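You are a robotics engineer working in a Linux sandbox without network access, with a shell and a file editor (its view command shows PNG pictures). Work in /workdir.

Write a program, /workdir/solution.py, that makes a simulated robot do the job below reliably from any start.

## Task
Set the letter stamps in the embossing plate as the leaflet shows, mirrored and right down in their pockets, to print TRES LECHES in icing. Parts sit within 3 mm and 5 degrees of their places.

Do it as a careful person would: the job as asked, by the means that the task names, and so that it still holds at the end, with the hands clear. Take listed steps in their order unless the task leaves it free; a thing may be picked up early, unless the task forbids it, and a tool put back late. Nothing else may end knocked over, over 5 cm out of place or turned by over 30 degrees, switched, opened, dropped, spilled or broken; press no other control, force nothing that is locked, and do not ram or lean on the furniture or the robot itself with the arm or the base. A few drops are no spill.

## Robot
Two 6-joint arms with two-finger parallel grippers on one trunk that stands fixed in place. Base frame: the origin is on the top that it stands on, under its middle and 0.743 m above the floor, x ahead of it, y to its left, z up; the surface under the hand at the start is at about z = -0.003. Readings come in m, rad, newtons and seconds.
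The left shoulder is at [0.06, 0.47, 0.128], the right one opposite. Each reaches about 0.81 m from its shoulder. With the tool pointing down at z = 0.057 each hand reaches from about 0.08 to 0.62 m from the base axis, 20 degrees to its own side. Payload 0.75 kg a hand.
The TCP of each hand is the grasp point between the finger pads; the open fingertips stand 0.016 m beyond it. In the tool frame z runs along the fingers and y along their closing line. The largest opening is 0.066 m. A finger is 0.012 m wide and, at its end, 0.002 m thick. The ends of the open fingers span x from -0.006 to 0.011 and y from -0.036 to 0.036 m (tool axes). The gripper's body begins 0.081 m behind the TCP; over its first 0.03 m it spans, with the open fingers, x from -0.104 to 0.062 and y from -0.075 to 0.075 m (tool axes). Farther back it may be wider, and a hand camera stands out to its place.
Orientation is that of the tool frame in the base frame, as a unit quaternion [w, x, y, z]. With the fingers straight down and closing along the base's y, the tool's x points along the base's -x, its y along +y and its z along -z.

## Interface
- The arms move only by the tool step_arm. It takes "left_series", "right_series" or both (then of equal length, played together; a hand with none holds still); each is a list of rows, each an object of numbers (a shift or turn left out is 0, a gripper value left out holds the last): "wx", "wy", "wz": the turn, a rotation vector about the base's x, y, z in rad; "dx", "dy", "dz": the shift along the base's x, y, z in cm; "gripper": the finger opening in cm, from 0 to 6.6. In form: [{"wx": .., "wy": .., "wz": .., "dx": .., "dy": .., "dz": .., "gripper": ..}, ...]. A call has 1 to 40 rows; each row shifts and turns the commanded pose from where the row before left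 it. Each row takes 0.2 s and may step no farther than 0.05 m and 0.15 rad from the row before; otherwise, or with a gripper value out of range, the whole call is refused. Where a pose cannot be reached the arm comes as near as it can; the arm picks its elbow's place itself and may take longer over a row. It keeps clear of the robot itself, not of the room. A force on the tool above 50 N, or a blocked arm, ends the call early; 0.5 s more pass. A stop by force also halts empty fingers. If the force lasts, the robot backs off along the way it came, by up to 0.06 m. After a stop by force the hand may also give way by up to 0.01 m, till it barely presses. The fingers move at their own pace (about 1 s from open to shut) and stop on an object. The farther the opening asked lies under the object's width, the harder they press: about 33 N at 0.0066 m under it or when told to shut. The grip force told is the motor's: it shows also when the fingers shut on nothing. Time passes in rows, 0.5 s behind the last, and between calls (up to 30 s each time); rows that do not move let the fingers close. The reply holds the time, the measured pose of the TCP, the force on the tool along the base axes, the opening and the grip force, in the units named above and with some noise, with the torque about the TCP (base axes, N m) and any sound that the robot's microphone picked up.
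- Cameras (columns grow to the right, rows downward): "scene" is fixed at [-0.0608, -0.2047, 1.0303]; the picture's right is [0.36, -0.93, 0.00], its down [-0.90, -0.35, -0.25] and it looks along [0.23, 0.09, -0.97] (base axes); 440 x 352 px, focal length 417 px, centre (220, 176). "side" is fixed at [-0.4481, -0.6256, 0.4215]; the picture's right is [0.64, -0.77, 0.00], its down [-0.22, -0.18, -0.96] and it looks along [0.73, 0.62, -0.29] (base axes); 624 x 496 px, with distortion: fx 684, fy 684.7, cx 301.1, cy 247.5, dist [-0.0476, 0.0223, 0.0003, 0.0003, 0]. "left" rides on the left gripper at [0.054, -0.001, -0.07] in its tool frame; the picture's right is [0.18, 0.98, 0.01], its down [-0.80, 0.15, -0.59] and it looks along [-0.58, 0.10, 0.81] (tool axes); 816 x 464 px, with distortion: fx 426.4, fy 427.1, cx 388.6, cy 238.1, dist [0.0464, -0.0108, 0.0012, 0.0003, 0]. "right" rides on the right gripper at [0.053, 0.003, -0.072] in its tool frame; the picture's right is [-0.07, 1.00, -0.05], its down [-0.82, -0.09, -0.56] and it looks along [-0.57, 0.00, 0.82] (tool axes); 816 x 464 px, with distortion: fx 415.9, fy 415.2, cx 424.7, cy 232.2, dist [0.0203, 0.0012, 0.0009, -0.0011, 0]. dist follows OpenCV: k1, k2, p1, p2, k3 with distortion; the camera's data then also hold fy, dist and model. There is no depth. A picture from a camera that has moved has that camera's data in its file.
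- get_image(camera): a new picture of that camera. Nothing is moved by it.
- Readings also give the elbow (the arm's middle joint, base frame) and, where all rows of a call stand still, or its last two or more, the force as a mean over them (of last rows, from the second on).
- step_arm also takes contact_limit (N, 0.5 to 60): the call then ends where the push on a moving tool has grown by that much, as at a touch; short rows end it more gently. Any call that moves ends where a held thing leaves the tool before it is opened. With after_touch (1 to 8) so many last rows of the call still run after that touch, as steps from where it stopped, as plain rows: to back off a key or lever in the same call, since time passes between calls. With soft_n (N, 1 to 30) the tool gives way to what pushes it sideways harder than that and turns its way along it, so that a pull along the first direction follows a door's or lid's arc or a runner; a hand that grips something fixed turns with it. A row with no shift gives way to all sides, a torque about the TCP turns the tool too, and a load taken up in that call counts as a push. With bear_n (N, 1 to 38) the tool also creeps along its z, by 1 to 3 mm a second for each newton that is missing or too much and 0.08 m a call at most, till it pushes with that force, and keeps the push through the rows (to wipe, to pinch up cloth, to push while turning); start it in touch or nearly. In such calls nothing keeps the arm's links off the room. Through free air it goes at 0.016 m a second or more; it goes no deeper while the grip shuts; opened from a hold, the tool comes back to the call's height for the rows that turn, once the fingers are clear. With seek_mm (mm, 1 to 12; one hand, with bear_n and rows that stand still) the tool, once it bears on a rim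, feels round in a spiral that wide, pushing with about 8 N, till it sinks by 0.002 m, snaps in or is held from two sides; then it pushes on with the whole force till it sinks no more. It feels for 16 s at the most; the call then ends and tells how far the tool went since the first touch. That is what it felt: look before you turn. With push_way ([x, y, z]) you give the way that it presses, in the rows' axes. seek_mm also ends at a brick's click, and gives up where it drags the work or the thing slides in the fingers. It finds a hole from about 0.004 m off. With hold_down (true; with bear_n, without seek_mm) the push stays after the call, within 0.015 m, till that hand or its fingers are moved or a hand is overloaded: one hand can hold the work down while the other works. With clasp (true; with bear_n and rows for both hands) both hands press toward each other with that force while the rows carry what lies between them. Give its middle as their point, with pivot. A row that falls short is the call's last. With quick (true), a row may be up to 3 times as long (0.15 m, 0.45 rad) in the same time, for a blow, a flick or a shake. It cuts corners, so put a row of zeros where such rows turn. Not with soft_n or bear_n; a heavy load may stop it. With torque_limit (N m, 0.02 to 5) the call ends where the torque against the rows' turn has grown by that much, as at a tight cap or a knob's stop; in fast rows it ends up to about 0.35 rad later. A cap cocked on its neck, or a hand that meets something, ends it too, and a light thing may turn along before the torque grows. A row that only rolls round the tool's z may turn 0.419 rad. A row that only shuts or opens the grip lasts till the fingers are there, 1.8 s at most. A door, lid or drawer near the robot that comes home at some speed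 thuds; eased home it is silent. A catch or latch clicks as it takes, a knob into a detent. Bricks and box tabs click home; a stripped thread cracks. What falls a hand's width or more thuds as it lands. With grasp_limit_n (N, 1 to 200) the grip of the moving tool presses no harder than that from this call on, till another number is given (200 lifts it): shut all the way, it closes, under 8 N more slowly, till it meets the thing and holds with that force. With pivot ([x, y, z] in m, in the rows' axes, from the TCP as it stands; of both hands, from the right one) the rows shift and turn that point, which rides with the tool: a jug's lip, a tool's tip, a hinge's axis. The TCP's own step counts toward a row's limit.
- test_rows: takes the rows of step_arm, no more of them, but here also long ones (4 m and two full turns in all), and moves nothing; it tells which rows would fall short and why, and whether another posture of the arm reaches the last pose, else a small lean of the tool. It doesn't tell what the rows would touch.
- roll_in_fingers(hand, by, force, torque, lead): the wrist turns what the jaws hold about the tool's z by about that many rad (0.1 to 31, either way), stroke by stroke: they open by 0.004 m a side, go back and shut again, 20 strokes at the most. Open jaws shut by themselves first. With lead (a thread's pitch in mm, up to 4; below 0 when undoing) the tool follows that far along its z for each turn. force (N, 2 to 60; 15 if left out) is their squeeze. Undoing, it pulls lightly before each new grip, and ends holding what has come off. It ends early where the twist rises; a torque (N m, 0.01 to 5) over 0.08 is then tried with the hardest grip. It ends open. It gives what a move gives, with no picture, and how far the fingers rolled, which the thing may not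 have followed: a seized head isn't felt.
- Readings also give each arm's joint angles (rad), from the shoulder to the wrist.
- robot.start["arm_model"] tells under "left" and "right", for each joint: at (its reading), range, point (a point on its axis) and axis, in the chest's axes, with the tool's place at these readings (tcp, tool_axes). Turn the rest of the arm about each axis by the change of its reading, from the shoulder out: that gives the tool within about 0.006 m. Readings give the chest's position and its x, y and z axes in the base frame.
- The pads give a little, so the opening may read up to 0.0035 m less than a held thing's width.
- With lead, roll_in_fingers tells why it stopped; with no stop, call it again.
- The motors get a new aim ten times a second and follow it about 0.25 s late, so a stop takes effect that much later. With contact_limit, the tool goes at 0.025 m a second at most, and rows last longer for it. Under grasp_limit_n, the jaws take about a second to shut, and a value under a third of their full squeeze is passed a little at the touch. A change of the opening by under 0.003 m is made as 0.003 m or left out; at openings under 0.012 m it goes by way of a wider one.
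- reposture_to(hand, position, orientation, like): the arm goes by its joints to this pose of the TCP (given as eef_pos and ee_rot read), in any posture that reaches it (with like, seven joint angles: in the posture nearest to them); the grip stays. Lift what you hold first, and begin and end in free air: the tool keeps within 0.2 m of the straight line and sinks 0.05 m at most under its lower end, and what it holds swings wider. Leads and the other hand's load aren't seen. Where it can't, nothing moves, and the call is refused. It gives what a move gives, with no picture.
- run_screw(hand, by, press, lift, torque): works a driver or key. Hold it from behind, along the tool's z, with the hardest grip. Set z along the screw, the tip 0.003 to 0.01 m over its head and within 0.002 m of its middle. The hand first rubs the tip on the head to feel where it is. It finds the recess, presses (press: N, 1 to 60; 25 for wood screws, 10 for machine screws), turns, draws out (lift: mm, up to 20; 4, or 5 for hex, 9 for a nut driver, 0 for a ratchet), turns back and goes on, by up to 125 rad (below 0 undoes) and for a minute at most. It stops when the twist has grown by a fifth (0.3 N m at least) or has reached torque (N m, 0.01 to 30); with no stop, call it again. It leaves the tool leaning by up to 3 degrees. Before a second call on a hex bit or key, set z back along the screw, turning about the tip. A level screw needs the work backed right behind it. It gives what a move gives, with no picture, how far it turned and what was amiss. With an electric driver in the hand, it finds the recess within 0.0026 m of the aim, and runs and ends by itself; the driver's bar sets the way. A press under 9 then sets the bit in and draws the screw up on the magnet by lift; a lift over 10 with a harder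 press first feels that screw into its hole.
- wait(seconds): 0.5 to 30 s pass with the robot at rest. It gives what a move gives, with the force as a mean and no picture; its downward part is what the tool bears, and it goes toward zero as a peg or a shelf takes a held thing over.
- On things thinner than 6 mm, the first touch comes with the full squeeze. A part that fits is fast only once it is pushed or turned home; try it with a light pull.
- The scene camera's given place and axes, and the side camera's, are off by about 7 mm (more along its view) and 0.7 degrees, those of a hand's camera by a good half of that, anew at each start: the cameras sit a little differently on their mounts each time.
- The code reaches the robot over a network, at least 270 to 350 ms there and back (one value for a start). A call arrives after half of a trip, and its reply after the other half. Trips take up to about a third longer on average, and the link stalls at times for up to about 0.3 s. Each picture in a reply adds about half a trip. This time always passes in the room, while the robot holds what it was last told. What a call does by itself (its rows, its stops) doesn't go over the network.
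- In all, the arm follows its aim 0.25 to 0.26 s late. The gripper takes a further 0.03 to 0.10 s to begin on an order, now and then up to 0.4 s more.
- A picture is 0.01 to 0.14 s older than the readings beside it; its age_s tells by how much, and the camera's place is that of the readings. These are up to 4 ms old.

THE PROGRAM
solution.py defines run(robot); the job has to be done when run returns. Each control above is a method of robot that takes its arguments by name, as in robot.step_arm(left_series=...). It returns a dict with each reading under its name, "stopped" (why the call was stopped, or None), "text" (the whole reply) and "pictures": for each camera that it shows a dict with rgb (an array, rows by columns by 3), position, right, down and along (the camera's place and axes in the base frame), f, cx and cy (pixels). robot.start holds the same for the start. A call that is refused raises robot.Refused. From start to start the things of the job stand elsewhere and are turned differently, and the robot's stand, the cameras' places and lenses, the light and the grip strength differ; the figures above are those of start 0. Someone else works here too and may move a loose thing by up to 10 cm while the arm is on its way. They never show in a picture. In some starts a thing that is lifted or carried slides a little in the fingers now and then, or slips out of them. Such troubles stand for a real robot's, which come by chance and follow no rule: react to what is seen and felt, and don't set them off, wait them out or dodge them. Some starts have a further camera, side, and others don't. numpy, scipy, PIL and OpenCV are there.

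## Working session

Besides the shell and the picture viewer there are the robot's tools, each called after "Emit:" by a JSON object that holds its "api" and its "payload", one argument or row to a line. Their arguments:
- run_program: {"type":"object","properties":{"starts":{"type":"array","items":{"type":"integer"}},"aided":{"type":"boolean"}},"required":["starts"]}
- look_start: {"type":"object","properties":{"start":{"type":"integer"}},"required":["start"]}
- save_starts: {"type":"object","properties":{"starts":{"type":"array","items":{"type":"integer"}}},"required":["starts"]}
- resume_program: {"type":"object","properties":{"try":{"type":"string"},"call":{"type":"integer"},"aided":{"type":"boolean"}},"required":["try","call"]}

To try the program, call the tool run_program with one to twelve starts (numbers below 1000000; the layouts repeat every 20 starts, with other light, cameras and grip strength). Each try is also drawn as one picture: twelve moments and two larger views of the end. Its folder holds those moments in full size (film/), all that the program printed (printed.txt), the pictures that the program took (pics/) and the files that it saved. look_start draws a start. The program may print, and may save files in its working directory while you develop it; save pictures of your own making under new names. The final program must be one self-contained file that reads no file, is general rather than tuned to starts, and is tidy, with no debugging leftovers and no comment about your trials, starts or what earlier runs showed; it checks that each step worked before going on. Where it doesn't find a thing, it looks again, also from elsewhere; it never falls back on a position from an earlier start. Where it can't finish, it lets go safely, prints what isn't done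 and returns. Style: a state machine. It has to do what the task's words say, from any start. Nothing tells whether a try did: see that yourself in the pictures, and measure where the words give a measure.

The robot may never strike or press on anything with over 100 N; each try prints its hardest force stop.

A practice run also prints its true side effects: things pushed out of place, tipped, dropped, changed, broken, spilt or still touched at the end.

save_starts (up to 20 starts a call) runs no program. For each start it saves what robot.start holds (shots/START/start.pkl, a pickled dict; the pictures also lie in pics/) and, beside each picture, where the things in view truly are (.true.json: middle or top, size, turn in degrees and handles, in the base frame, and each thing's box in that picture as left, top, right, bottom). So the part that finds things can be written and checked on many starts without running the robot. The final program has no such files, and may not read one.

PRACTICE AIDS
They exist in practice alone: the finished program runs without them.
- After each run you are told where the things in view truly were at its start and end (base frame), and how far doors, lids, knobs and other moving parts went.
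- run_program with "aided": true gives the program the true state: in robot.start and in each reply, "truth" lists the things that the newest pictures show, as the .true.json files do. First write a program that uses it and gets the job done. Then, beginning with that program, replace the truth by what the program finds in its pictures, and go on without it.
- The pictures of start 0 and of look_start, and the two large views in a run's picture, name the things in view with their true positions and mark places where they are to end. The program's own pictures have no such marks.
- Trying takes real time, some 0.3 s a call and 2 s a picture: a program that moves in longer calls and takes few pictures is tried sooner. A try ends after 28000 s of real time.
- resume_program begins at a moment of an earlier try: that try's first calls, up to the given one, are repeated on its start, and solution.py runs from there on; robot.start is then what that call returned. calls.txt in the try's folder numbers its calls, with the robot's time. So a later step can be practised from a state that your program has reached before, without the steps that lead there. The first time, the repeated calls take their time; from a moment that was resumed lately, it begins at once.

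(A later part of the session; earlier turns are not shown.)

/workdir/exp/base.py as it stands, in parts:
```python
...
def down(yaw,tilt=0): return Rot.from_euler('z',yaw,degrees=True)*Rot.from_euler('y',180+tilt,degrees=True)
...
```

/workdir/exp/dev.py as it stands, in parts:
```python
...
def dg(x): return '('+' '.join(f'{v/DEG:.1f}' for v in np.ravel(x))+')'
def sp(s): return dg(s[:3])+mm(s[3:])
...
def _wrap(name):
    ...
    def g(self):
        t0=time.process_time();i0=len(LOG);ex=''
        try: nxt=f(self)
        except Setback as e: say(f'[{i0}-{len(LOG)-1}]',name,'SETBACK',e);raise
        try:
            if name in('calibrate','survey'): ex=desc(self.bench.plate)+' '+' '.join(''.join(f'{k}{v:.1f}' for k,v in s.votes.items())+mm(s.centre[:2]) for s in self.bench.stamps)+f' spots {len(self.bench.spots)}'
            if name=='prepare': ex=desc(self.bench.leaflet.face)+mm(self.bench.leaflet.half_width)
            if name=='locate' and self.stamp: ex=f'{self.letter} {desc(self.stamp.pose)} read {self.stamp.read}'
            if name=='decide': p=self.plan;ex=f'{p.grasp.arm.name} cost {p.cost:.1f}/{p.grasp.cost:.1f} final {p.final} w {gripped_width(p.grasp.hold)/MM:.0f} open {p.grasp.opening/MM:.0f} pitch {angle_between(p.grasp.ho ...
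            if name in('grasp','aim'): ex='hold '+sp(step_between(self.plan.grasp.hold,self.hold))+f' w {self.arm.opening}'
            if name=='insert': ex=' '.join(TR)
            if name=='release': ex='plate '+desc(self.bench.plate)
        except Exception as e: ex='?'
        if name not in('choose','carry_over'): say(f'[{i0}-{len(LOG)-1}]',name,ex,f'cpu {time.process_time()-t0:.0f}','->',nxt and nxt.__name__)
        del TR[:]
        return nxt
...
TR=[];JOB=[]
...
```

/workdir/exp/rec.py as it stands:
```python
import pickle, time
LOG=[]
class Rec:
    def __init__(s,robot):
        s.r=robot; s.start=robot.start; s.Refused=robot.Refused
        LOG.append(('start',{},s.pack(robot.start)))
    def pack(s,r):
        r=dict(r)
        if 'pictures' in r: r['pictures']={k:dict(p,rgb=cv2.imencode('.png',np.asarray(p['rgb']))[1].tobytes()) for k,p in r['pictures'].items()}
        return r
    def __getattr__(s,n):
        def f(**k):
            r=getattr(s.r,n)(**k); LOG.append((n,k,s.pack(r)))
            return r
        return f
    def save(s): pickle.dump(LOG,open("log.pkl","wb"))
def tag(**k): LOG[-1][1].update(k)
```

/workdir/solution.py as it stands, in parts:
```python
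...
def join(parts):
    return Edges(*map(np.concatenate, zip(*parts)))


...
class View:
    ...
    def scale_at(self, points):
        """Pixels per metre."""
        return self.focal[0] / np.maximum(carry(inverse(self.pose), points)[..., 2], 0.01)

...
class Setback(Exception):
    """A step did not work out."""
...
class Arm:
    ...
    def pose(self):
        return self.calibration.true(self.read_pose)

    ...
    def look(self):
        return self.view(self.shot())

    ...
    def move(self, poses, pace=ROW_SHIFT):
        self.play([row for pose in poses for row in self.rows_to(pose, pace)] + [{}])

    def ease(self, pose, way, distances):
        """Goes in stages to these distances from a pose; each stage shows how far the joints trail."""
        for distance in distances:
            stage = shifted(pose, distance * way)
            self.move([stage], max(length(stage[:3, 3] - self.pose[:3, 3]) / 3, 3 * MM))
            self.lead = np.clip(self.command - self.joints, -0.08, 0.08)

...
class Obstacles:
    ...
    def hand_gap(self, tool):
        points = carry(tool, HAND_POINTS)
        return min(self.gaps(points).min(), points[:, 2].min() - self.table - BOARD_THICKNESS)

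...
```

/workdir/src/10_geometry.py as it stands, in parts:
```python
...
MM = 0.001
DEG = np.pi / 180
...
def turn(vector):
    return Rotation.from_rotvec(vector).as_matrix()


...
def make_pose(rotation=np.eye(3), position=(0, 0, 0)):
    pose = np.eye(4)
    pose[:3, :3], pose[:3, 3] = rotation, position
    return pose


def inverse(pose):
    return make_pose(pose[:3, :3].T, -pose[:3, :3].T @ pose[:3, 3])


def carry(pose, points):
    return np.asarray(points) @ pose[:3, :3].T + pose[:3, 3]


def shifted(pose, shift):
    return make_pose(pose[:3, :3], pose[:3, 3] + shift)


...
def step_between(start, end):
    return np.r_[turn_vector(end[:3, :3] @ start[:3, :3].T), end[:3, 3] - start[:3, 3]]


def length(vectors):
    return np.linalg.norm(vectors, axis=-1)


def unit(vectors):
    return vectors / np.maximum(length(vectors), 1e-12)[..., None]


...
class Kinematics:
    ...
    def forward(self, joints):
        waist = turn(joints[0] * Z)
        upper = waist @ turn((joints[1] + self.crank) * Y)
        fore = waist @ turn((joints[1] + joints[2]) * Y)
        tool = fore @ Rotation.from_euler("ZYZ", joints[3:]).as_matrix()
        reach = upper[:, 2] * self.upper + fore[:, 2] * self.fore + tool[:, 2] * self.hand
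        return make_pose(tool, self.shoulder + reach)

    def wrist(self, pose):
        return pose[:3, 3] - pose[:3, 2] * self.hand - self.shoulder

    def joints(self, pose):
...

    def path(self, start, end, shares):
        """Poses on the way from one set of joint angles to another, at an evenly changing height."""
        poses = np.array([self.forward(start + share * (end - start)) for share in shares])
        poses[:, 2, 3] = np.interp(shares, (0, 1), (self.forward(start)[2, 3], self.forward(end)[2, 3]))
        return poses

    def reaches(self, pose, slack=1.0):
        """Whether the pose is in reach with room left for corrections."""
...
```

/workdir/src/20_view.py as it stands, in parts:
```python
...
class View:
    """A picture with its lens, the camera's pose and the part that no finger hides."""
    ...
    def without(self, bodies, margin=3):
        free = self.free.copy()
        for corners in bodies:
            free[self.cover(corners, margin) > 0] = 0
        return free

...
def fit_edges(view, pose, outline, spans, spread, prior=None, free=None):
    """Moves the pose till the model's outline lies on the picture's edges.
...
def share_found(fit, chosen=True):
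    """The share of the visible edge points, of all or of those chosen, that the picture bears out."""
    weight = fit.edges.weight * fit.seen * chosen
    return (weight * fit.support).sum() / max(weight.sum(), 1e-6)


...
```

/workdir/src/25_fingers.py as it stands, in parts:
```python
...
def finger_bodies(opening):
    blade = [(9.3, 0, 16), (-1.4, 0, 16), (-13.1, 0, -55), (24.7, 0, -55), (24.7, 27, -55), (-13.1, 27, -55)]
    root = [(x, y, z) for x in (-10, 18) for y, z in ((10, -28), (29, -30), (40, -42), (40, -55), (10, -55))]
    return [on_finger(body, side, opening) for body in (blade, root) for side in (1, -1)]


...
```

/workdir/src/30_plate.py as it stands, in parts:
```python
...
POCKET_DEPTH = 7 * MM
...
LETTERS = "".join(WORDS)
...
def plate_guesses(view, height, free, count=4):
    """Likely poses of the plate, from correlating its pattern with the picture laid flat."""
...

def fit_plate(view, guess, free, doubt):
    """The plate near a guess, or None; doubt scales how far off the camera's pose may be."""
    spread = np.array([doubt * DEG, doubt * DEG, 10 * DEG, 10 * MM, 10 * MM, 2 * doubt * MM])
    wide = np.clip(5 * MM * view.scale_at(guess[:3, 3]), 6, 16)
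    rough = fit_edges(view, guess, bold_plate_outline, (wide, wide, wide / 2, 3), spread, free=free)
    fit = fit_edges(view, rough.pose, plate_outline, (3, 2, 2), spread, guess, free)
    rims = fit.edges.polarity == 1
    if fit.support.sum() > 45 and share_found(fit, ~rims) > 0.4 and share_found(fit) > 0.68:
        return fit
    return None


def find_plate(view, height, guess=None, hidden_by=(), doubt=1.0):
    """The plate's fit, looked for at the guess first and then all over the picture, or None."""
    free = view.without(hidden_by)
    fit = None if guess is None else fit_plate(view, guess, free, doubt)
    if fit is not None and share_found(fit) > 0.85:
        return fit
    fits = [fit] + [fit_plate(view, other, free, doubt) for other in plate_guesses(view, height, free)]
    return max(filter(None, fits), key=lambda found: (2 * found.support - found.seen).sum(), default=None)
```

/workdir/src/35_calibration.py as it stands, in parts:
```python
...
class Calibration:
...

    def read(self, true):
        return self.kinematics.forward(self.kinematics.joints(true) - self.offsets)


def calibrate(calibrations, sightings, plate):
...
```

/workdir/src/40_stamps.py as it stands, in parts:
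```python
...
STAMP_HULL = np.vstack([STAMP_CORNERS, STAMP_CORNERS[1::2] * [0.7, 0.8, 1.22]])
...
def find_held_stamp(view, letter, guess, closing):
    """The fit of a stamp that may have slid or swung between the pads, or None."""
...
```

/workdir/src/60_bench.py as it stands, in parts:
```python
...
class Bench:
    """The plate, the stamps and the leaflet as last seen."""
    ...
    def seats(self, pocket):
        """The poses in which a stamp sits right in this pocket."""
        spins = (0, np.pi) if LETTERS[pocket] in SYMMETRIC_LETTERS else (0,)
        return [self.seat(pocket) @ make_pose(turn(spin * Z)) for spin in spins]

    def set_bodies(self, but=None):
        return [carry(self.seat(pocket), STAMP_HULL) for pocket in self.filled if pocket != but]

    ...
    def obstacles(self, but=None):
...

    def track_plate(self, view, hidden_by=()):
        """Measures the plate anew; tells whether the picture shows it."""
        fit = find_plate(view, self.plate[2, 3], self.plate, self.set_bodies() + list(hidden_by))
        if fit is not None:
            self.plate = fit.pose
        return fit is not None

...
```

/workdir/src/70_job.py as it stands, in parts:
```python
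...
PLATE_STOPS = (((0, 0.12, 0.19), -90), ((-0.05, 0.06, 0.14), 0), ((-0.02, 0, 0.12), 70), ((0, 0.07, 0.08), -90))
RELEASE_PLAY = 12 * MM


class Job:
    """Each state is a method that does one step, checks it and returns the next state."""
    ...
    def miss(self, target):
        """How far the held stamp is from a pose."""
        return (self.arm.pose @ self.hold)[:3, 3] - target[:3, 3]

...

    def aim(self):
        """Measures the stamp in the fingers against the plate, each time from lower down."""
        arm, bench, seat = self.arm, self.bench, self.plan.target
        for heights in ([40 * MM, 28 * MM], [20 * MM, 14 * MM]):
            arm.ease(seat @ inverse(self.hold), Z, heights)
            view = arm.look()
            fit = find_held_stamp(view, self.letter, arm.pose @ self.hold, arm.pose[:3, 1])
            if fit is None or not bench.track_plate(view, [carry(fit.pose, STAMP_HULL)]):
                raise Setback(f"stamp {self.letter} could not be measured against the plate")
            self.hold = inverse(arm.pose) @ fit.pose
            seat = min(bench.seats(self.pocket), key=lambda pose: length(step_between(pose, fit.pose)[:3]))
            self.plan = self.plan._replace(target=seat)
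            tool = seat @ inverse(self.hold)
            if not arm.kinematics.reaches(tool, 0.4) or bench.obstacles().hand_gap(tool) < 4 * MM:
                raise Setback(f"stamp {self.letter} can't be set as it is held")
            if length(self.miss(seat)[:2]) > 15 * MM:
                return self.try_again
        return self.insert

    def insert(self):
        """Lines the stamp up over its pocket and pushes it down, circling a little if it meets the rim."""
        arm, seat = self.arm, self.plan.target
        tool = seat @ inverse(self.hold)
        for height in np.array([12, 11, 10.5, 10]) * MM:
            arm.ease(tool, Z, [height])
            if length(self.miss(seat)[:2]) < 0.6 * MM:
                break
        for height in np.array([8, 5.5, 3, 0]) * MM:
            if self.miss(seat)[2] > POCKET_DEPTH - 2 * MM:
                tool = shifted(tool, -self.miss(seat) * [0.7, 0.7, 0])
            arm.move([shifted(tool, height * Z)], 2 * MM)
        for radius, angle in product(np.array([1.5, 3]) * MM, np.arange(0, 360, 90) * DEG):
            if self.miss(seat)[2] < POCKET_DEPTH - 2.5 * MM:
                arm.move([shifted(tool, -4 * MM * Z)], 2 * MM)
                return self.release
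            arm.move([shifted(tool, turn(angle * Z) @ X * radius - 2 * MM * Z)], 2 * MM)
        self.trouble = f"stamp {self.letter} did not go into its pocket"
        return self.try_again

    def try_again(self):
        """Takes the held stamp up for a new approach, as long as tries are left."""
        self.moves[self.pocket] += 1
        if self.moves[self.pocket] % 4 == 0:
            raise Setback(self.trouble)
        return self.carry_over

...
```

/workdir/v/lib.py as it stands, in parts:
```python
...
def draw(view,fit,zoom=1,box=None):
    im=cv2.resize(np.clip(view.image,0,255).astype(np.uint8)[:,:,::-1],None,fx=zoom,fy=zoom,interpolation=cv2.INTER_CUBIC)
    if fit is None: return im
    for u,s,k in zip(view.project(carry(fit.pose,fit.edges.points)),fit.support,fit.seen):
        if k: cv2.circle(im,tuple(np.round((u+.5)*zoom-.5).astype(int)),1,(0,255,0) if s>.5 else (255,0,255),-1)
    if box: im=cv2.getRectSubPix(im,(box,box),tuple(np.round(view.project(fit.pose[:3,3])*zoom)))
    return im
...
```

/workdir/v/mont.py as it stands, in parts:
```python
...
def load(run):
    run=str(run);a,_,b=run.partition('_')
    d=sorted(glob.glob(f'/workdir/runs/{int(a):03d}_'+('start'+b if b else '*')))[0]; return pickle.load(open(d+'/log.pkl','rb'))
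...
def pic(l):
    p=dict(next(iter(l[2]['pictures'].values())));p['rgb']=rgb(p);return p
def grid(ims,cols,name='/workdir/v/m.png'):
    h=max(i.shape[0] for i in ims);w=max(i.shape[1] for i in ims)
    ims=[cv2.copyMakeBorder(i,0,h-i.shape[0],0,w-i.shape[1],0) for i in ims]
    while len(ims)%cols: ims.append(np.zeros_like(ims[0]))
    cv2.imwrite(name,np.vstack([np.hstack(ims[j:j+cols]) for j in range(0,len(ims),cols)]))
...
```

```bash
cd /workdir && cat > v/ins.py <<'E'
import sys
exec(open('/workdir/v/lib.py').read())
L=load(sys.argv[1]);a,b=map(int,sys.argv[2:4])
q0=None
for i in range(a,b+1):
    n,k,r=L[i]
    if n!='step_arm' or 'pose' not in k: print(i,n);continue
    h='left' if 'left_series' in k else 'right'
    q=np.delete(np.array(r[h+'_joint angles']),2)
    if q0 is None: q0=q;p0=k['pose'][:3,3]
    print(i,len(k[h+'_series']),'goal',np.round((k['goal'][:3,3]-p0)*1e3,1),'at',np.round((k['pose'][:3,3]-p0)*1e3,1),'dq',np.round((q-q0)*1e3).astype(int),'lead',np.round(k['lead']*1e3).astype(int),'F',r[h+'_contact_force'])
E
OMP_NUM_THREADS=1 python3 v/ins.py 8_4 350 421
```

```text
350 4 goal [ -3.   -2.9 -17.3] at [0. 0. 0.] dq [0 0 0 0 0 0] lead [ -8   0  20  21 -31 -14] F [0.9, 2.3, 4.3]
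351 7 goal [ -3.   -2.9 -29.3] at [ -3.9  -3.4 -31. ] dq [  3  40  35  -2 -35   4] lead [-10  -1  16  24 -29 -12] F [-4.7, -6.3, -0.1]
352 get_image
353 6 goal [ -3.3  -2.6 -37.9] at [ -4.1  -1.3 -36. ] dq [  3  49  37   5 -49   4] lead [-12  -2  23  23 -36 -11] F [-0.4, 0.6, 3.4]
354 6 goal [ -3.3  -2.6 -43.9] at [ -3.6  -2.1 -43.3] dq [  3  54  54   3 -75   7] lead [-14   0  22  25 -34 -13] F [0.7, 0.7, 4.2]
355 get_image
356 4 goal [ -3.   -2.6 -46.1] at [ -4.   -3.9 -49.1] dq [  0  65  57   7 -75   5] lead [-14   1   9  23 -23 -15] F [-3.7, -5.1, 1.3]
357 4 goal [ -3.   -2.6 -47.1] at [ -3.5  -4.5 -48.8] dq [ -2  67  52   7 -64   4] lead [-12   1   4  22 -25 -18] F [-6.8, -11.8, -0.9]
358 4 goal [ -3.   -2.6 -47.6] at [ -1.9  -3.8 -47.9] dq [ -2  70  44   3 -61   4] lead [-11  -1   7  26 -30 -21] F [-5.9, -11.7, -0.3]
359 4 goal [ -3.   -2.6 -48.1] at [ -2.2  -2.6 -47.7] dq [ -2  70  44   7 -66   4] lead [ -9  -3  11  24 -34 -23] F [-4.8, -7.8, 0.9]
360 4 goal [ -3.4  -2.6 -50.1] at [ -2.   -0.3 -47.7] dq [ -2  70  44  12 -75  -3] lead [ -7  -4  22  18 -36 -18] F [2.1, 2.1, 2.7]
361 4 goal [ -4.1  -4.4 -52.6] at [ -2.6  -1.5 -51. ] dq [ -2  70  54  12 -85  -5] lead [ -7  -7  23  18 -35 -17] F [5.0, 8.5, 5.6]
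362 4 goal [ -4.3  -5.3 -55.1] at [ -2.6  -1.5 -51.2] dq [ -2  67  61  12 -94  -5] lead [ -8  -3  25  20 -35 -16] F [4.1, 7.3, 8.3]
363 4 goal [ -4.6  -6.2 -58.1] at [ -2.6  -1.4 -51.3] dq [  -2   61   71   12 -108   -7] lead [ -8   3  25  19 -32 -15] F [5.2, 8.6, 9.9]
364 4 goal [ -3.1  -6.2 -60.1] at [ -2.5  -1.3 -51.3] dq [   0   60   71    9 -110   -7] lead [-12   9  20  22 -31 -18] F [2.2, 4.8, 10.3]
365 4 goal [ -4.6  -4.7 -60.1] at [ -2.5  -1.3 -51.3] dq [   0   60   73    9 -110   -7] lead [ -8  11  17  22 -29 -14] F [-0.6, -3.5, 8.3]
366 4 goal [ -6.1  -6.2 -60.1] at [ -2.5  -1.3 -51.3] dq [   0   60   75    9 -113   -7] lead [ -6   5  28  20 -34 -11] F [5.3, 8.3, 11.2]
367 4 goal [ -4.6  -7.7 -60.1] at [ -2.5  -1.3 -51.4] dq [   0   58   78    9 -117   -7] lead [-11   5  27  21 -29 -16] F [4.2, 8.5, 11.5]
368 4 goal [ -1.6  -6.2 -60.1] at [ -2.5  -1.4 -51.4] dq [   0   58   77    9 -117   -7] lead [-14  15  10  21 -22 -20] F [-6.6, -9.1, 6.5]
369 6 goal [ -4.6  -3.2 -60.1] at [ -2.4  -1.1 -51.3] dq [   0   63   68    9 -106   -7] lead [ -6  12  15  22 -32 -12] F [-5.5, -11.5, 7.6]
370 6 goal [ -7.6  -6.2 -60.1] at [ -2.5  -1.2 -51.4] dq [   0   58   78    9 -118   -2] lead [ -4   5  28  21 -30 -15] F [5.7, 10.1, 10.5]
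371 6 goal [ -4.6  -9.2 -60.1] at [ -2.6  -1.4 -51.4] dq [   0   54   82    9 -124   -5] lead [-12   3  31  22 -29 -21] F [4.8, 7.6, 10.2]
372 8 goal [ -2.6  -1.4 -30.3] at [ -3.   -2.1 -42.2] dq [  0  54  52  10 -71 -12] lead [ -8 -27  12  22 -31 -13] F [-0.2, -0.5, -6.3]
373 7 goal [-2.6 -1.4 -9.2] at [ -2.6  -0.8 -11.6] dq [  0  16  10  10  -9 -10] lead [ -9 -34  15  22 -31  -8] F [2.9, 3.5, -5.6]
374 4 goal [-3.  -2.6 -9.1] at [-2.9 -1.8 -4.5] dq [  2  16 -12   7  28   2] lead [-10 -22  10  21 -23  -9] F [-0.5, -3.1, -5.1]
375 5 goal [ -3.   -2.6 -18.1] at [-1.8  0.1 -6. ] dq [ 2 16 -7  7  9  2] lead [ -9 -13  20  21 -28  -7] F [4.7, 7.2, 3.4]
376 6 goal [ -3.   -2.6 -30.1] at [ -3.5  -2.9 -24. ] dq [  2  34  24   5 -21  11] lead [-10   1  17  22 -30 -13] F [1.3, 1.1, 4.2]
377 get_image
378 7 goal [ -3.2  -2.7 -38.1] at [ -2.4  -2.6 -36.6] dq [  2  53  37   0 -47   9] lead [ -8   2  20  20 -34 -19] F [0.8, 2.2, 3.1]
379 6 goal [ -3.2  -2.7 -44.1] at [ -3.8  -3.4 -45.2] dq [  3  58  56  -2 -73   5] lead [ -9   6  11  20 -25 -22] F [1.0, 2.9, 3.9]
380 get_image
381 4 goal [ -3.4  -2.7 -46.1] at [ -4.   -4.7 -49.9] dq [  3  70  51  -2 -63   0] lead [ -9   1   5  22 -26 -14] F [-6.6, -11.6, -2.0]
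382 4 goal [ -3.4  -2.7 -47.1] at [ -4.6  -3.6 -48.6] dq [  3  70  47   2 -61   4] lead [-10  -1   3  21 -29  -8] F [-1.7, -4.8, 0.5]
383 4 goal [ -3.4  -2.7 -47.6] at [ -4.   -2.5 -48.6] dq [  3  70  47   2 -66   7] lead [-11  -4   5  20 -31  -9] F [-4.1, -6.5, 0.0]
384 4 goal [ -3.4  -2.7 -48.1] at [ -4.   -2.5 -48.6] dq [  3  70  47   2 -66   7] lead [-12  -7   8  19 -35 -10] F [-4.2, -6.8, -0.6]
385 4 goal [ -2.9  -2.8 -50.1] at [ -2.4  -1.6 -48.2] dq [  3  70  45  -2 -73   9] lead [-12  -4  10  21 -33 -11] F [-3.9, -5.1, -0.4]
386 4 goal [ -3.6  -3.5 -52.6] at [ -2.   -0.7 -48.5] dq [  3  70  45  -2 -78   9] lead [-12  -6  21  22 -38 -11] F [0.5, 0.3, 2.1]
387 4 goal [ -4.7  -5.  -55.1] at [ -2.2  -1.7 -51.1] dq [  3  70  56  -2 -89   9] lead [-11  -9  25  22 -40 -13] F [3.4, 6.3, 4.3]
388 4 goal [ -5.6  -5.7 -58.1] at [ -2.2  -2.  -51.5] dq [  3  67  63  -2 -96   7] lead [-10  -5  28  21 -42  -8] F [4.0, 7.3, 9.4]
389 4 goal [ -4.1  -5.7 -60.1] at [ -2.2  -2.1 -51.6] dq [  3  65  64  -2 -98   7] lead [-12   1  23  21 -42 -10] F [1.3, 5.0, 9.8]
390 4 goal [ -5.6  -4.2 -60.1] at [ -2.3  -2.1 -51.6] dq [  3  65  64  -2 -98   7] lead [ -8   4  20  21 -40  -7] F [1.3, 2.1, 9.6]
391 4 goal [ -7.1  -5.7 -60.1] at [ -2.3  -2.2 -51.6] dq [   3   61   71   -2 -106    7] lead [ -7   0  26  22 -39  -6] F [4.2, 7.8, 10.0]
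392 4 goal [ -5.6  -7.2 -60.1] at [ -2.7  -2.3 -52. ] dq [   3   60   75   -2 -110    7] lead [-12  -2  28  22 -39 -10] F [3.4, 8.1, 8.6]
393 4 goal [ -2.6  -5.7 -60.1] at [ -2.8  -2.4 -52.1] dq [   3   61   75   -2 -108    7] lead [-16   8  11  22 -31 -14] F [-7.5, -11.4, 3.7]
394 6 goal [ -5.6  -2.7 -60.1] at [ -2.8  -2.4 -52.1] dq [   3   63   70   -2 -101    7] lead [ -8   9   8  21 -34  -6] F [-8.1, -13.9, 7.3]
395 6 goal [ -8.6  -5.7 -60.1] at [ -2.8  -2.5 -52.1] dq [   3   61   71   -4 -105    7] lead [ -5  -3  30  22 -42  -3] F [5.6, 7.5, 8.9]
396 6 goal [ -5.6  -8.7 -60.1] at [ -3.9  -4.  -56.6] dq [   5   63   87   -4 -120    7] lead [-15  -7  20  23 -29 -13] F [4.8, 8.0, 2.5]
397 7 goal [ -3.9  -4.  -32.9] at [ -3.5  -4.9 -45.1] dq [  3  60  51  -5 -61   9] lead [-11 -33  11  21 -32 -11] F [0.4, 1.3, -7.7]
398 7 goal [-3.9 -4.  -9.1] at [-2.4 -3.3 -7.8] dq [ 3 11  7 -7  7  9] lead [-10 -34  17  23 -33 -13] F [1.5, 2.9, -6.0]
399 4 goal [-3.4 -2.7 -9.1] at [-3.3 -2.4 -2.4] dq [  3  11 -11   0  30   5] lead [ -9 -17  10  22 -26 -11] F [-3.6, -7.0, -3.5]
400 4 goal [ -3.4  -2.7 -18.1] at [-2.2  0.1 -3.6] dq [ 3 11 -7  0 12  5] lead [-10  -7  21  22 -30 -11] F [2.4, 3.5, 3.3]
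401 6 goal [ -3.4  -2.7 -30.1] at [ -3.7  -2.7 -26.4] dq [  3  37  28   0 -26   5] lead [-11   4  13  23 -23 -11] F [0.6, 1.6, 3.3]
402 get_image
403 7 goal [ -4.8  -5.3 -38. ] at [ -5.3  -4.8 -38.2] dq [  3  47  49   2 -47   7] lead [-10  -1  22  19 -34  -8] F [0.3, 2.2, 4.5]
404 5 goal [ -4.8  -5.3 -44. ] at [ -5.1  -5.9 -44.3] dq [  3  49  66  -2 -71  14] lead [-11  -2  23  19 -37 -12] F [3.0, 3.1, 3.2]
405 get_image
406 4 goal [ -4.3  -5.  -45.1] at [ -5.6  -6.2 -45.6] dq [  2  49  70   5 -73   7] lead [-14   5   8  25 -27 -14] F [-3.1, -5.6, 2.2]
407 4 goal [ -4.3  -5.  -46.1] at [ -5.1  -5.6 -49.3] dq [ -2  65  57  14 -64   7] lead [-14   0   7  24 -27 -19] F [-7.9, -10.7, -0.6]
408 4 goal [ -4.3  -5.  -46.6] at [ -3.9  -5.1 -46.8] dq [ -4  65  49  14 -57   5] lead [-12  -5  14  21 -35 -18] F [-4.5, -6.7, 0.1]
409 4 goal [ -4.6  -4.9 -49.1] at [ -2.6  -4.5 -48.8] dq [ -4  65  56  10 -73   5] lead [-10  -6  16  22 -33 -18] F [3.3, 5.0, 3.4]
410 4 goal [ -5.8  -5.2 -51.6] at [ -2.8  -4.8 -50.4] dq [ -4  65  63  10 -80   5] lead [ -8  -6  21  22 -37 -16] F [1.6, 3.1, 1.8]
411 4 goal [ -6.8  -5.3 -54.1] at [ -2.8  -4.5 -50.8] dq [ -4  63  66  10 -85   7] lead [ -6  -4  24  21 -38 -16] F [5.2, 8.9, 7.9]
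412 4 goal [ -8.   -5.7 -57.1] at [ -2.7  -4.5 -50.8] dq [ -4  60  71  10 -92   9] lead [ -4   0  29  22 -42 -15] F [4.2, 6.8, 11.5]
413 4 goal [ -6.5  -5.7 -59.1] at [ -2.7  -4.3 -50.9] dq [ -4  60  73  10 -98   9] lead [ -8   6  23  23 -40 -20] F [3.7, 5.8, 11.5]
414 4 goal [ -8.   -4.2 -59.1] at [ -2.7  -4.2 -50.9] dq [ -4  60  73  10 -98   9] lead [ -4   8  20  23 -38 -16] F [-1.3, -4.6, 8.9]
415 4 goal [ -9.5  -5.7 -59.1] at [ -2.6  -4.1 -50.9] dq [  -4   56   78   10 -105   11] lead [ -2   4  28  22 -37 -17] F [5.3, 7.6, 11.5]
416 4 goal [ -8.   -7.2 -59.1] at [ -2.6  -4.1 -50.9] dq [  -4   54   80   10 -108   11] lead [ -6   3  29  23 -36 -20] F [4.7, 8.0, 10.5]
417 4 goal [ -5.   -5.7 -59.1] at [ -2.6  -4.1 -50.9] dq [  -4   54   80   10 -108    7] lead [-10  12  13  23 -29 -21] F [-4.9, -9.1, 7.2]
418 6 goal [ -8.   -2.7 -59.1] at [ -2.6  -3.7 -50.9] dq [  -4   60   73   10 -101   11] lead [ -2  14  10  22 -29 -15] F [-6.0, -10.8, 8.5]
419 6 goal [-11.   -5.7 -59.1] at [ -2.6  -3.7 -50.9] dq [  -2   54   80   10 -110   14] lead [  0   4  27  24 -31 -17] F [5.8, 8.7, 11.6]
420 6 goal [ -8.   -8.7 -59.1] at [ -2.7  -3.9 -51. ] dq [  -2   53   85   10 -115    5] lead [ -8   1  32  22 -33 -15] F [6.8, 11.2, 9.9]
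421 8 goal [ -2.7  -3.9 -30.1] at [ -3.5  -5.5 -42. ] dq [ -4  47  61  10 -70   4] lead [-12 -23   4  21 -24 -18] F [2.9, 6.4, -3.6]
```

```bash
cd /workdir && cat >> v/lib.py <<'E'
def logview(L,i):
    k=L[i][1];v=View(pic(L[i]),k['cam']);v.free=v.without([carry(k['tool'],b) for b in finger_bodies(k['opening'])]);v.k=k;v.b=pickle.loads(k['bench']);return v
def logbench(v):
    b=Bench([]);b.__dict__.update(v.b);return b
E
cat > v/t1.py <<'E'
exec(open('/workdir/v/lib.py').read())
ims=[]
for run,idx in(('8_4',(594,597)),('8_1',(454,457))):
    L=load(run)
    for i in idx:
        v=logview(L,i);b=logbench(v);k=v.k
        fit=find_held_stamp(v,LETTERS[k['pocket']],k['tool']@k['hold'],k['tool'][:3,1])
        free=v.without(b.set_bodies()+[carry(fit.pose if fit else k['tool']@k['hold'],STAMP_HULL)])
        spread = np.array([DEG, DEG, 10 * DEG, 10 * MM, 10 * MM, 2 * MM])
        wide=16
        r=fit_edges(v,b.plate,bold_plate_outline,(wide,wide,8,3),spread,free=free)
        f=fit_edges(v,r.pose,plate_outline,(3,2,2),spread,b.plate,free)
        print(i,fit is not None,f.support.sum(),share_found(f),share_found(f,f.edges.polarity==0),step_between(b.plate,f.pose)*1e3,f.error*1e3)
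        im=draw(v,f);im[free==0]//=2;ims.append(im)
grid(ims,2)
E
OMP_NUM_THREADS=1 python3 v/t1.py
```

```text
594 True 60.64236147771906 0.9931443714498852 0.9958356967510433 [ 1.28064299  6.19210295  0.76905049 -0.27349976 -0.27626191 -0.00172756] [3.08665946 3.17897319 3.15555565 0.1308981  0.17420897 0.22432232]
597 True 42.92283900823023 0.9982055583309355 0.9982055583309355 [-1.18725987  0.74502192 -0.15219774 -0.46276827  0.07700117 -0.243597  ] [ 4.6319571  10.98292484  4.10829944  0.44010197  0.92213254  0.36119195]
454 True 46.64752943379632 0.9934199289407141 0.990950944574015 [-3.0382202   5.97258968 -4.75352183  0.05986994 -0.13812552  0.79693027] [5.87295202 5.2598923  2.73590189 0.22525711 0.13082063 0.37282696]
457 True 38.70829676720597 0.9931972896370881 0.9914942232731874 [ 2.11762759  5.49812427  2.17516407  0.05652844 -0.25166016 -0.06594138] [6.6740548  9.99607924 3.67248821 0.45059156 0.20749904 0.34591528]
```

View /workdir/v/m.png

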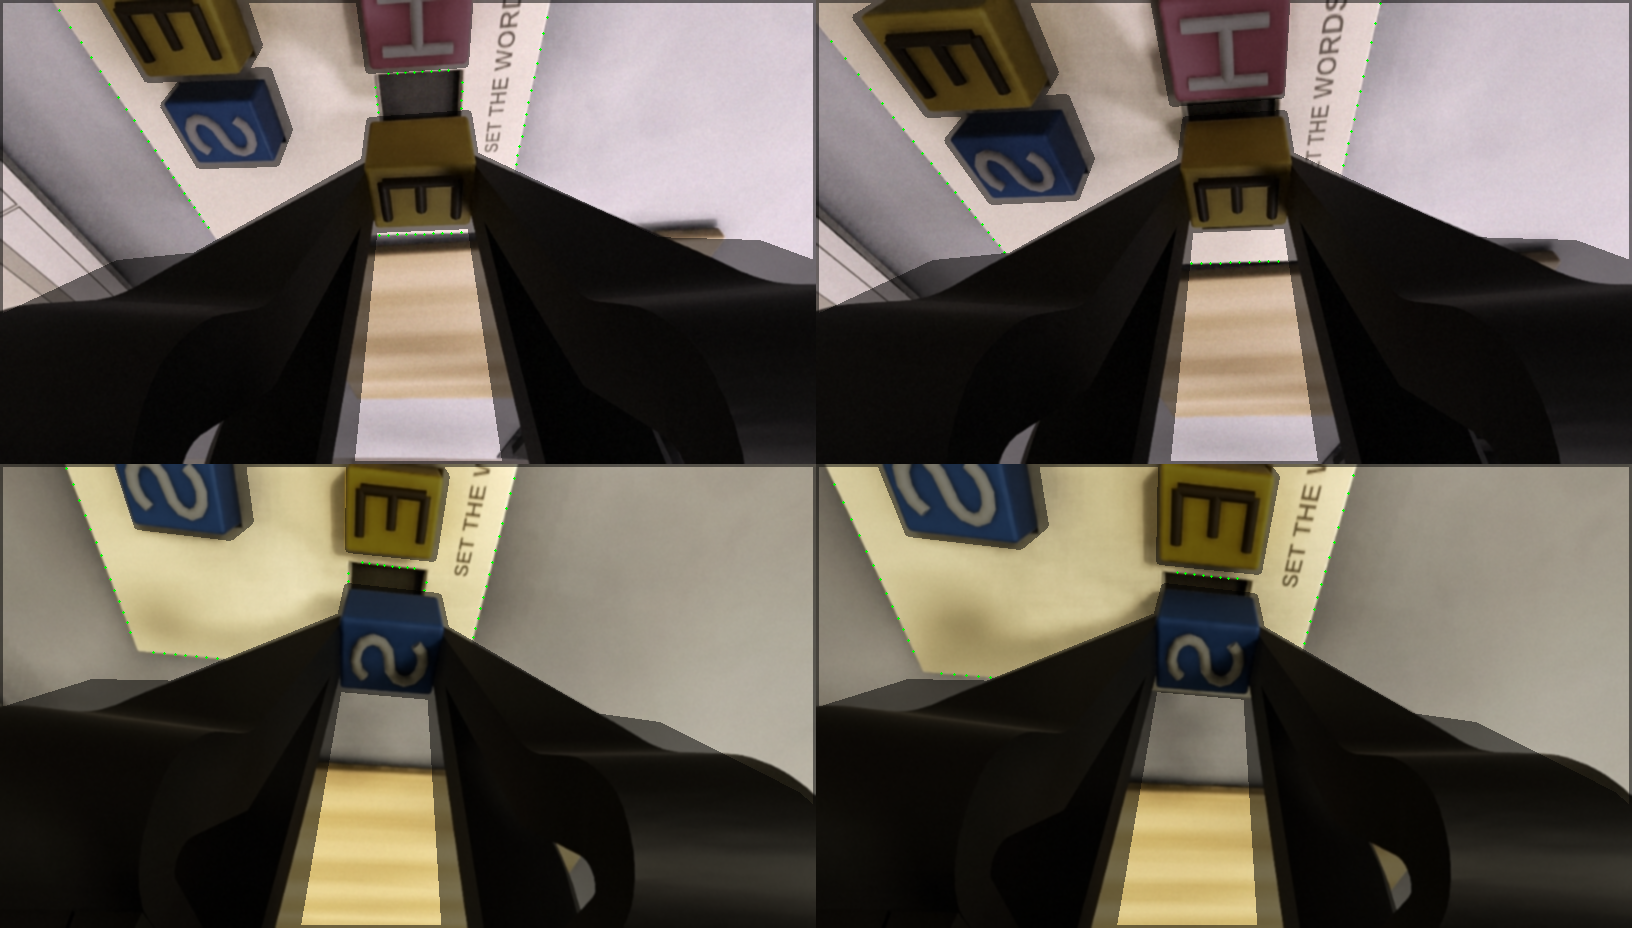

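```bash
cd /workdir && python3 - <<'E'
import re
def sub(f,a,b):
    s=open(f).read();assert s.count(a)==1,(f,a,s.count(a));open(f,'w').write(s.replace(a,b))
s=open('src/30_plate.py').read()
i=s.index('def fit_plate')
s=s[:i]+'''def fit_plate(view, guess, free, doubt):
    """The plate's fit near a guess; doubt scales how far off the guess may be."""
    spread = doubt * np.array([DEG, DEG, 3 * DEG, 4 * MM, 4 * MM, 2 * MM])
    wide = np.clip(5 * MM * view.scale_at(guess[:3, 3]), 6, 16)
    rough = fit_edges(view, guess, bold_plate_outline, (wide, wide, wide / 2, 3), spread, free=free)
    return fit_edges(view, rough.pose, plate_outline, (3, 2, 2), spread, guess, free)


def shows_plate(fit, points, share):
    return fit.support.sum() > points and share_found(fit) > share and share_found(fit, fit.edges.polarity == 0) > 0.4


def find_plate(view, height, guess=None, hidden_by=(), doubt=1.0):
    """The plate's fit, looked for at the guess first and then all over the picture, or None."""
    free = view.without(hidden_by)
    fits = [] if guess is None else [fit_plate(view, guess, free, doubt)]
    if fits and shows_plate(fits[0], 20, 0.85):
        return fits[0]
    fits += [fit_plate(view, other, free, max(doubt, 1)) for other in plate_guesses(view, height, free)]
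    return max((fit for fit in fits if shows_plate(fit, 45, 0.68)),
               key=lambda fit: (2 * fit.support - fit.seen).sum(), default=None)


'''
open('src/30_plate.py','w').write(s)
sub('src/35_calibration.py','''
    def read(self, true):
        return self.kinematics.forward(self.kinematics.joints(true) - self.offsets)
''','')
sub('src/10_geometry.py','''    def path(self''','''    def swung(self, pose, shift):
        """The pose shifted sideways by a turn of the wrist alone."""
        rotation = turn(np.cross(pose[:3, 2], shift) / self.hand) @ pose[:3, :3]
        return make_pose(rotation, self.shoulder + self.wrist(pose) + rotation[:, 2] * self.hand)

    def path(self''')
s=open('src/70_job.py').read()
i=s.index('    def aim(self)');j=s.index('    def try_again')
s=s[:i]+'''    def aim(self):
        """Measures the stamp in the fingers against the plate, each time from lower down."""
        arm, bench, seat = self.arm, self.bench, self.plan.target
        for heights, doubt in (([44 * MM, 32 * MM], 1), ([21 * MM, 14 * MM], 0.25)):
            arm.ease(seat @ inverse(self.hold), Z, heights)
            view = arm.look()
            fit = find_held_stamp(view, self.letter, arm.pose @ self.hold, arm.pose[:3, 1])
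            if fit is None or not bench.track_plate(view, [carry(fit.pose, STAMP_HULL)], doubt):
                raise Setback(f"stamp {self.letter} could not be measured against the plate")
            self.hold = inverse(arm.pose) @ fit.pose
            seat = min(bench.seats(self.pocket), key=lambda pose: length(step_between(pose, fit.pose)[:3]))
            self.plan = self.plan._replace(target=seat)
            tool = seat @ inverse(self.hold)
            if not arm.kinematics.reaches(tool, 0.4) or bench.obstacles().hand_gap(tool) < 4 * MM:
                raise Setback(f"stamp {self.letter} can't be set as it is held")
            if length(self.miss(seat)[:2]) > 12 * MM:
                break
        if length(self.miss(seat)[:2]) < 4.5 * MM and length(step_between(seat, fit.pose)[:3]) < 3.5 * DEG:
            return self.insert
        self.trouble = f"stamp {self.letter} could not be lined up with its pocket"
        return self.try_again

    def insert(self):
        """Lowers the stamp bit by bit, steering with the wrist, whose steps are the finest, and pushes it home."""
        arm, seat = self.arm, self.plan.target
        tool, asked, steered = arm.pose, self.miss(seat)[2], np.zeros(3)
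        for _ in range(INSERTION_STEPS):
            aside, height = self.miss(seat) * [1, 1, 0], self.miss(seat)[2]
            if height - asked > (2.5 * MM if height < MM else 7 * MM) or length(steered) > 11 * MM:
                break
            if height > ENTERED and length(aside) > 0.5 * MM + 0.2 * max(height - POCKET_DEPTH - MM, 0):
                shift = -unit(aside) * np.clip(length(aside), 0.8 * MM, 2 * MM)
                tool, steered = arm.kinematics.swung(tool, shift), steered + shift
            else:
                drop = 1.3 * MM if ENTERED < height < POCKET_DEPTH + 4 * MM else 2.5 * MM
                tool, asked = shifted(tool, -drop * Z), asked - drop
            arm.move([tool], 3 * MM)
        if self.miss(seat)[2] < ENTERED - MM:
            return self.release
        self.trouble = f"stamp {self.letter} did not go into its pocket"
        return self.try_again

'''+s[j:]
s=s.replace("RELEASE_PLAY = 12 * MM\n","RELEASE_PLAY = 12 * MM\nINSERTION_STEPS = 45\nENTERED = POCKET_DEPTH - 2 * MM  # over its seat, where the pocket's walls begin to guide a stamp\n")
open('src/70_job.py','w').write(s)
sub('src/60_bench.py','''    def track_plate(self, view, hidden_by=()):''','''    def track_plate(self, view, hidden_by=(), doubt=1.0):''')
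sub('src/60_bench.py','''self.set_bodies() + list(hidden_by))''','''self.set_bodies() + list(hidden_by), doubt)''')
sub('src/60_bench.py','''    def set_bodies(self, but=None):
        return [carry(self.seat(pocket), STAMP_HULL) for pocket in self.filled if pocket != but]''','''    def set_bodies(self):
        return [carry(self.seat(pocket), STAMP_HULL) for pocket in self.filled]''')
sub('exp/dev.py',"""if name=='insert': ex=' '.join(TR)""","""if name=='insert': ex=str(len(TR))+' '+dg(step_between(self.plan.target,self.arm.pose@self.hold)[:3])+' '+' '.join(TR)
            if name=='aim': ex+=' miss '+sp(step_between(self.plan.target,self.arm.pose@self.hold))""")
E
cat > dev.sh <<'E'
cd /workdir && cat src/*.py exp/rec.py exp/dev.py > solution.py && python3 -c "import ast;ast.parse(open('solution.py').read())" && echo built dev
E
sh dev.sh
```

```text
built dev
```

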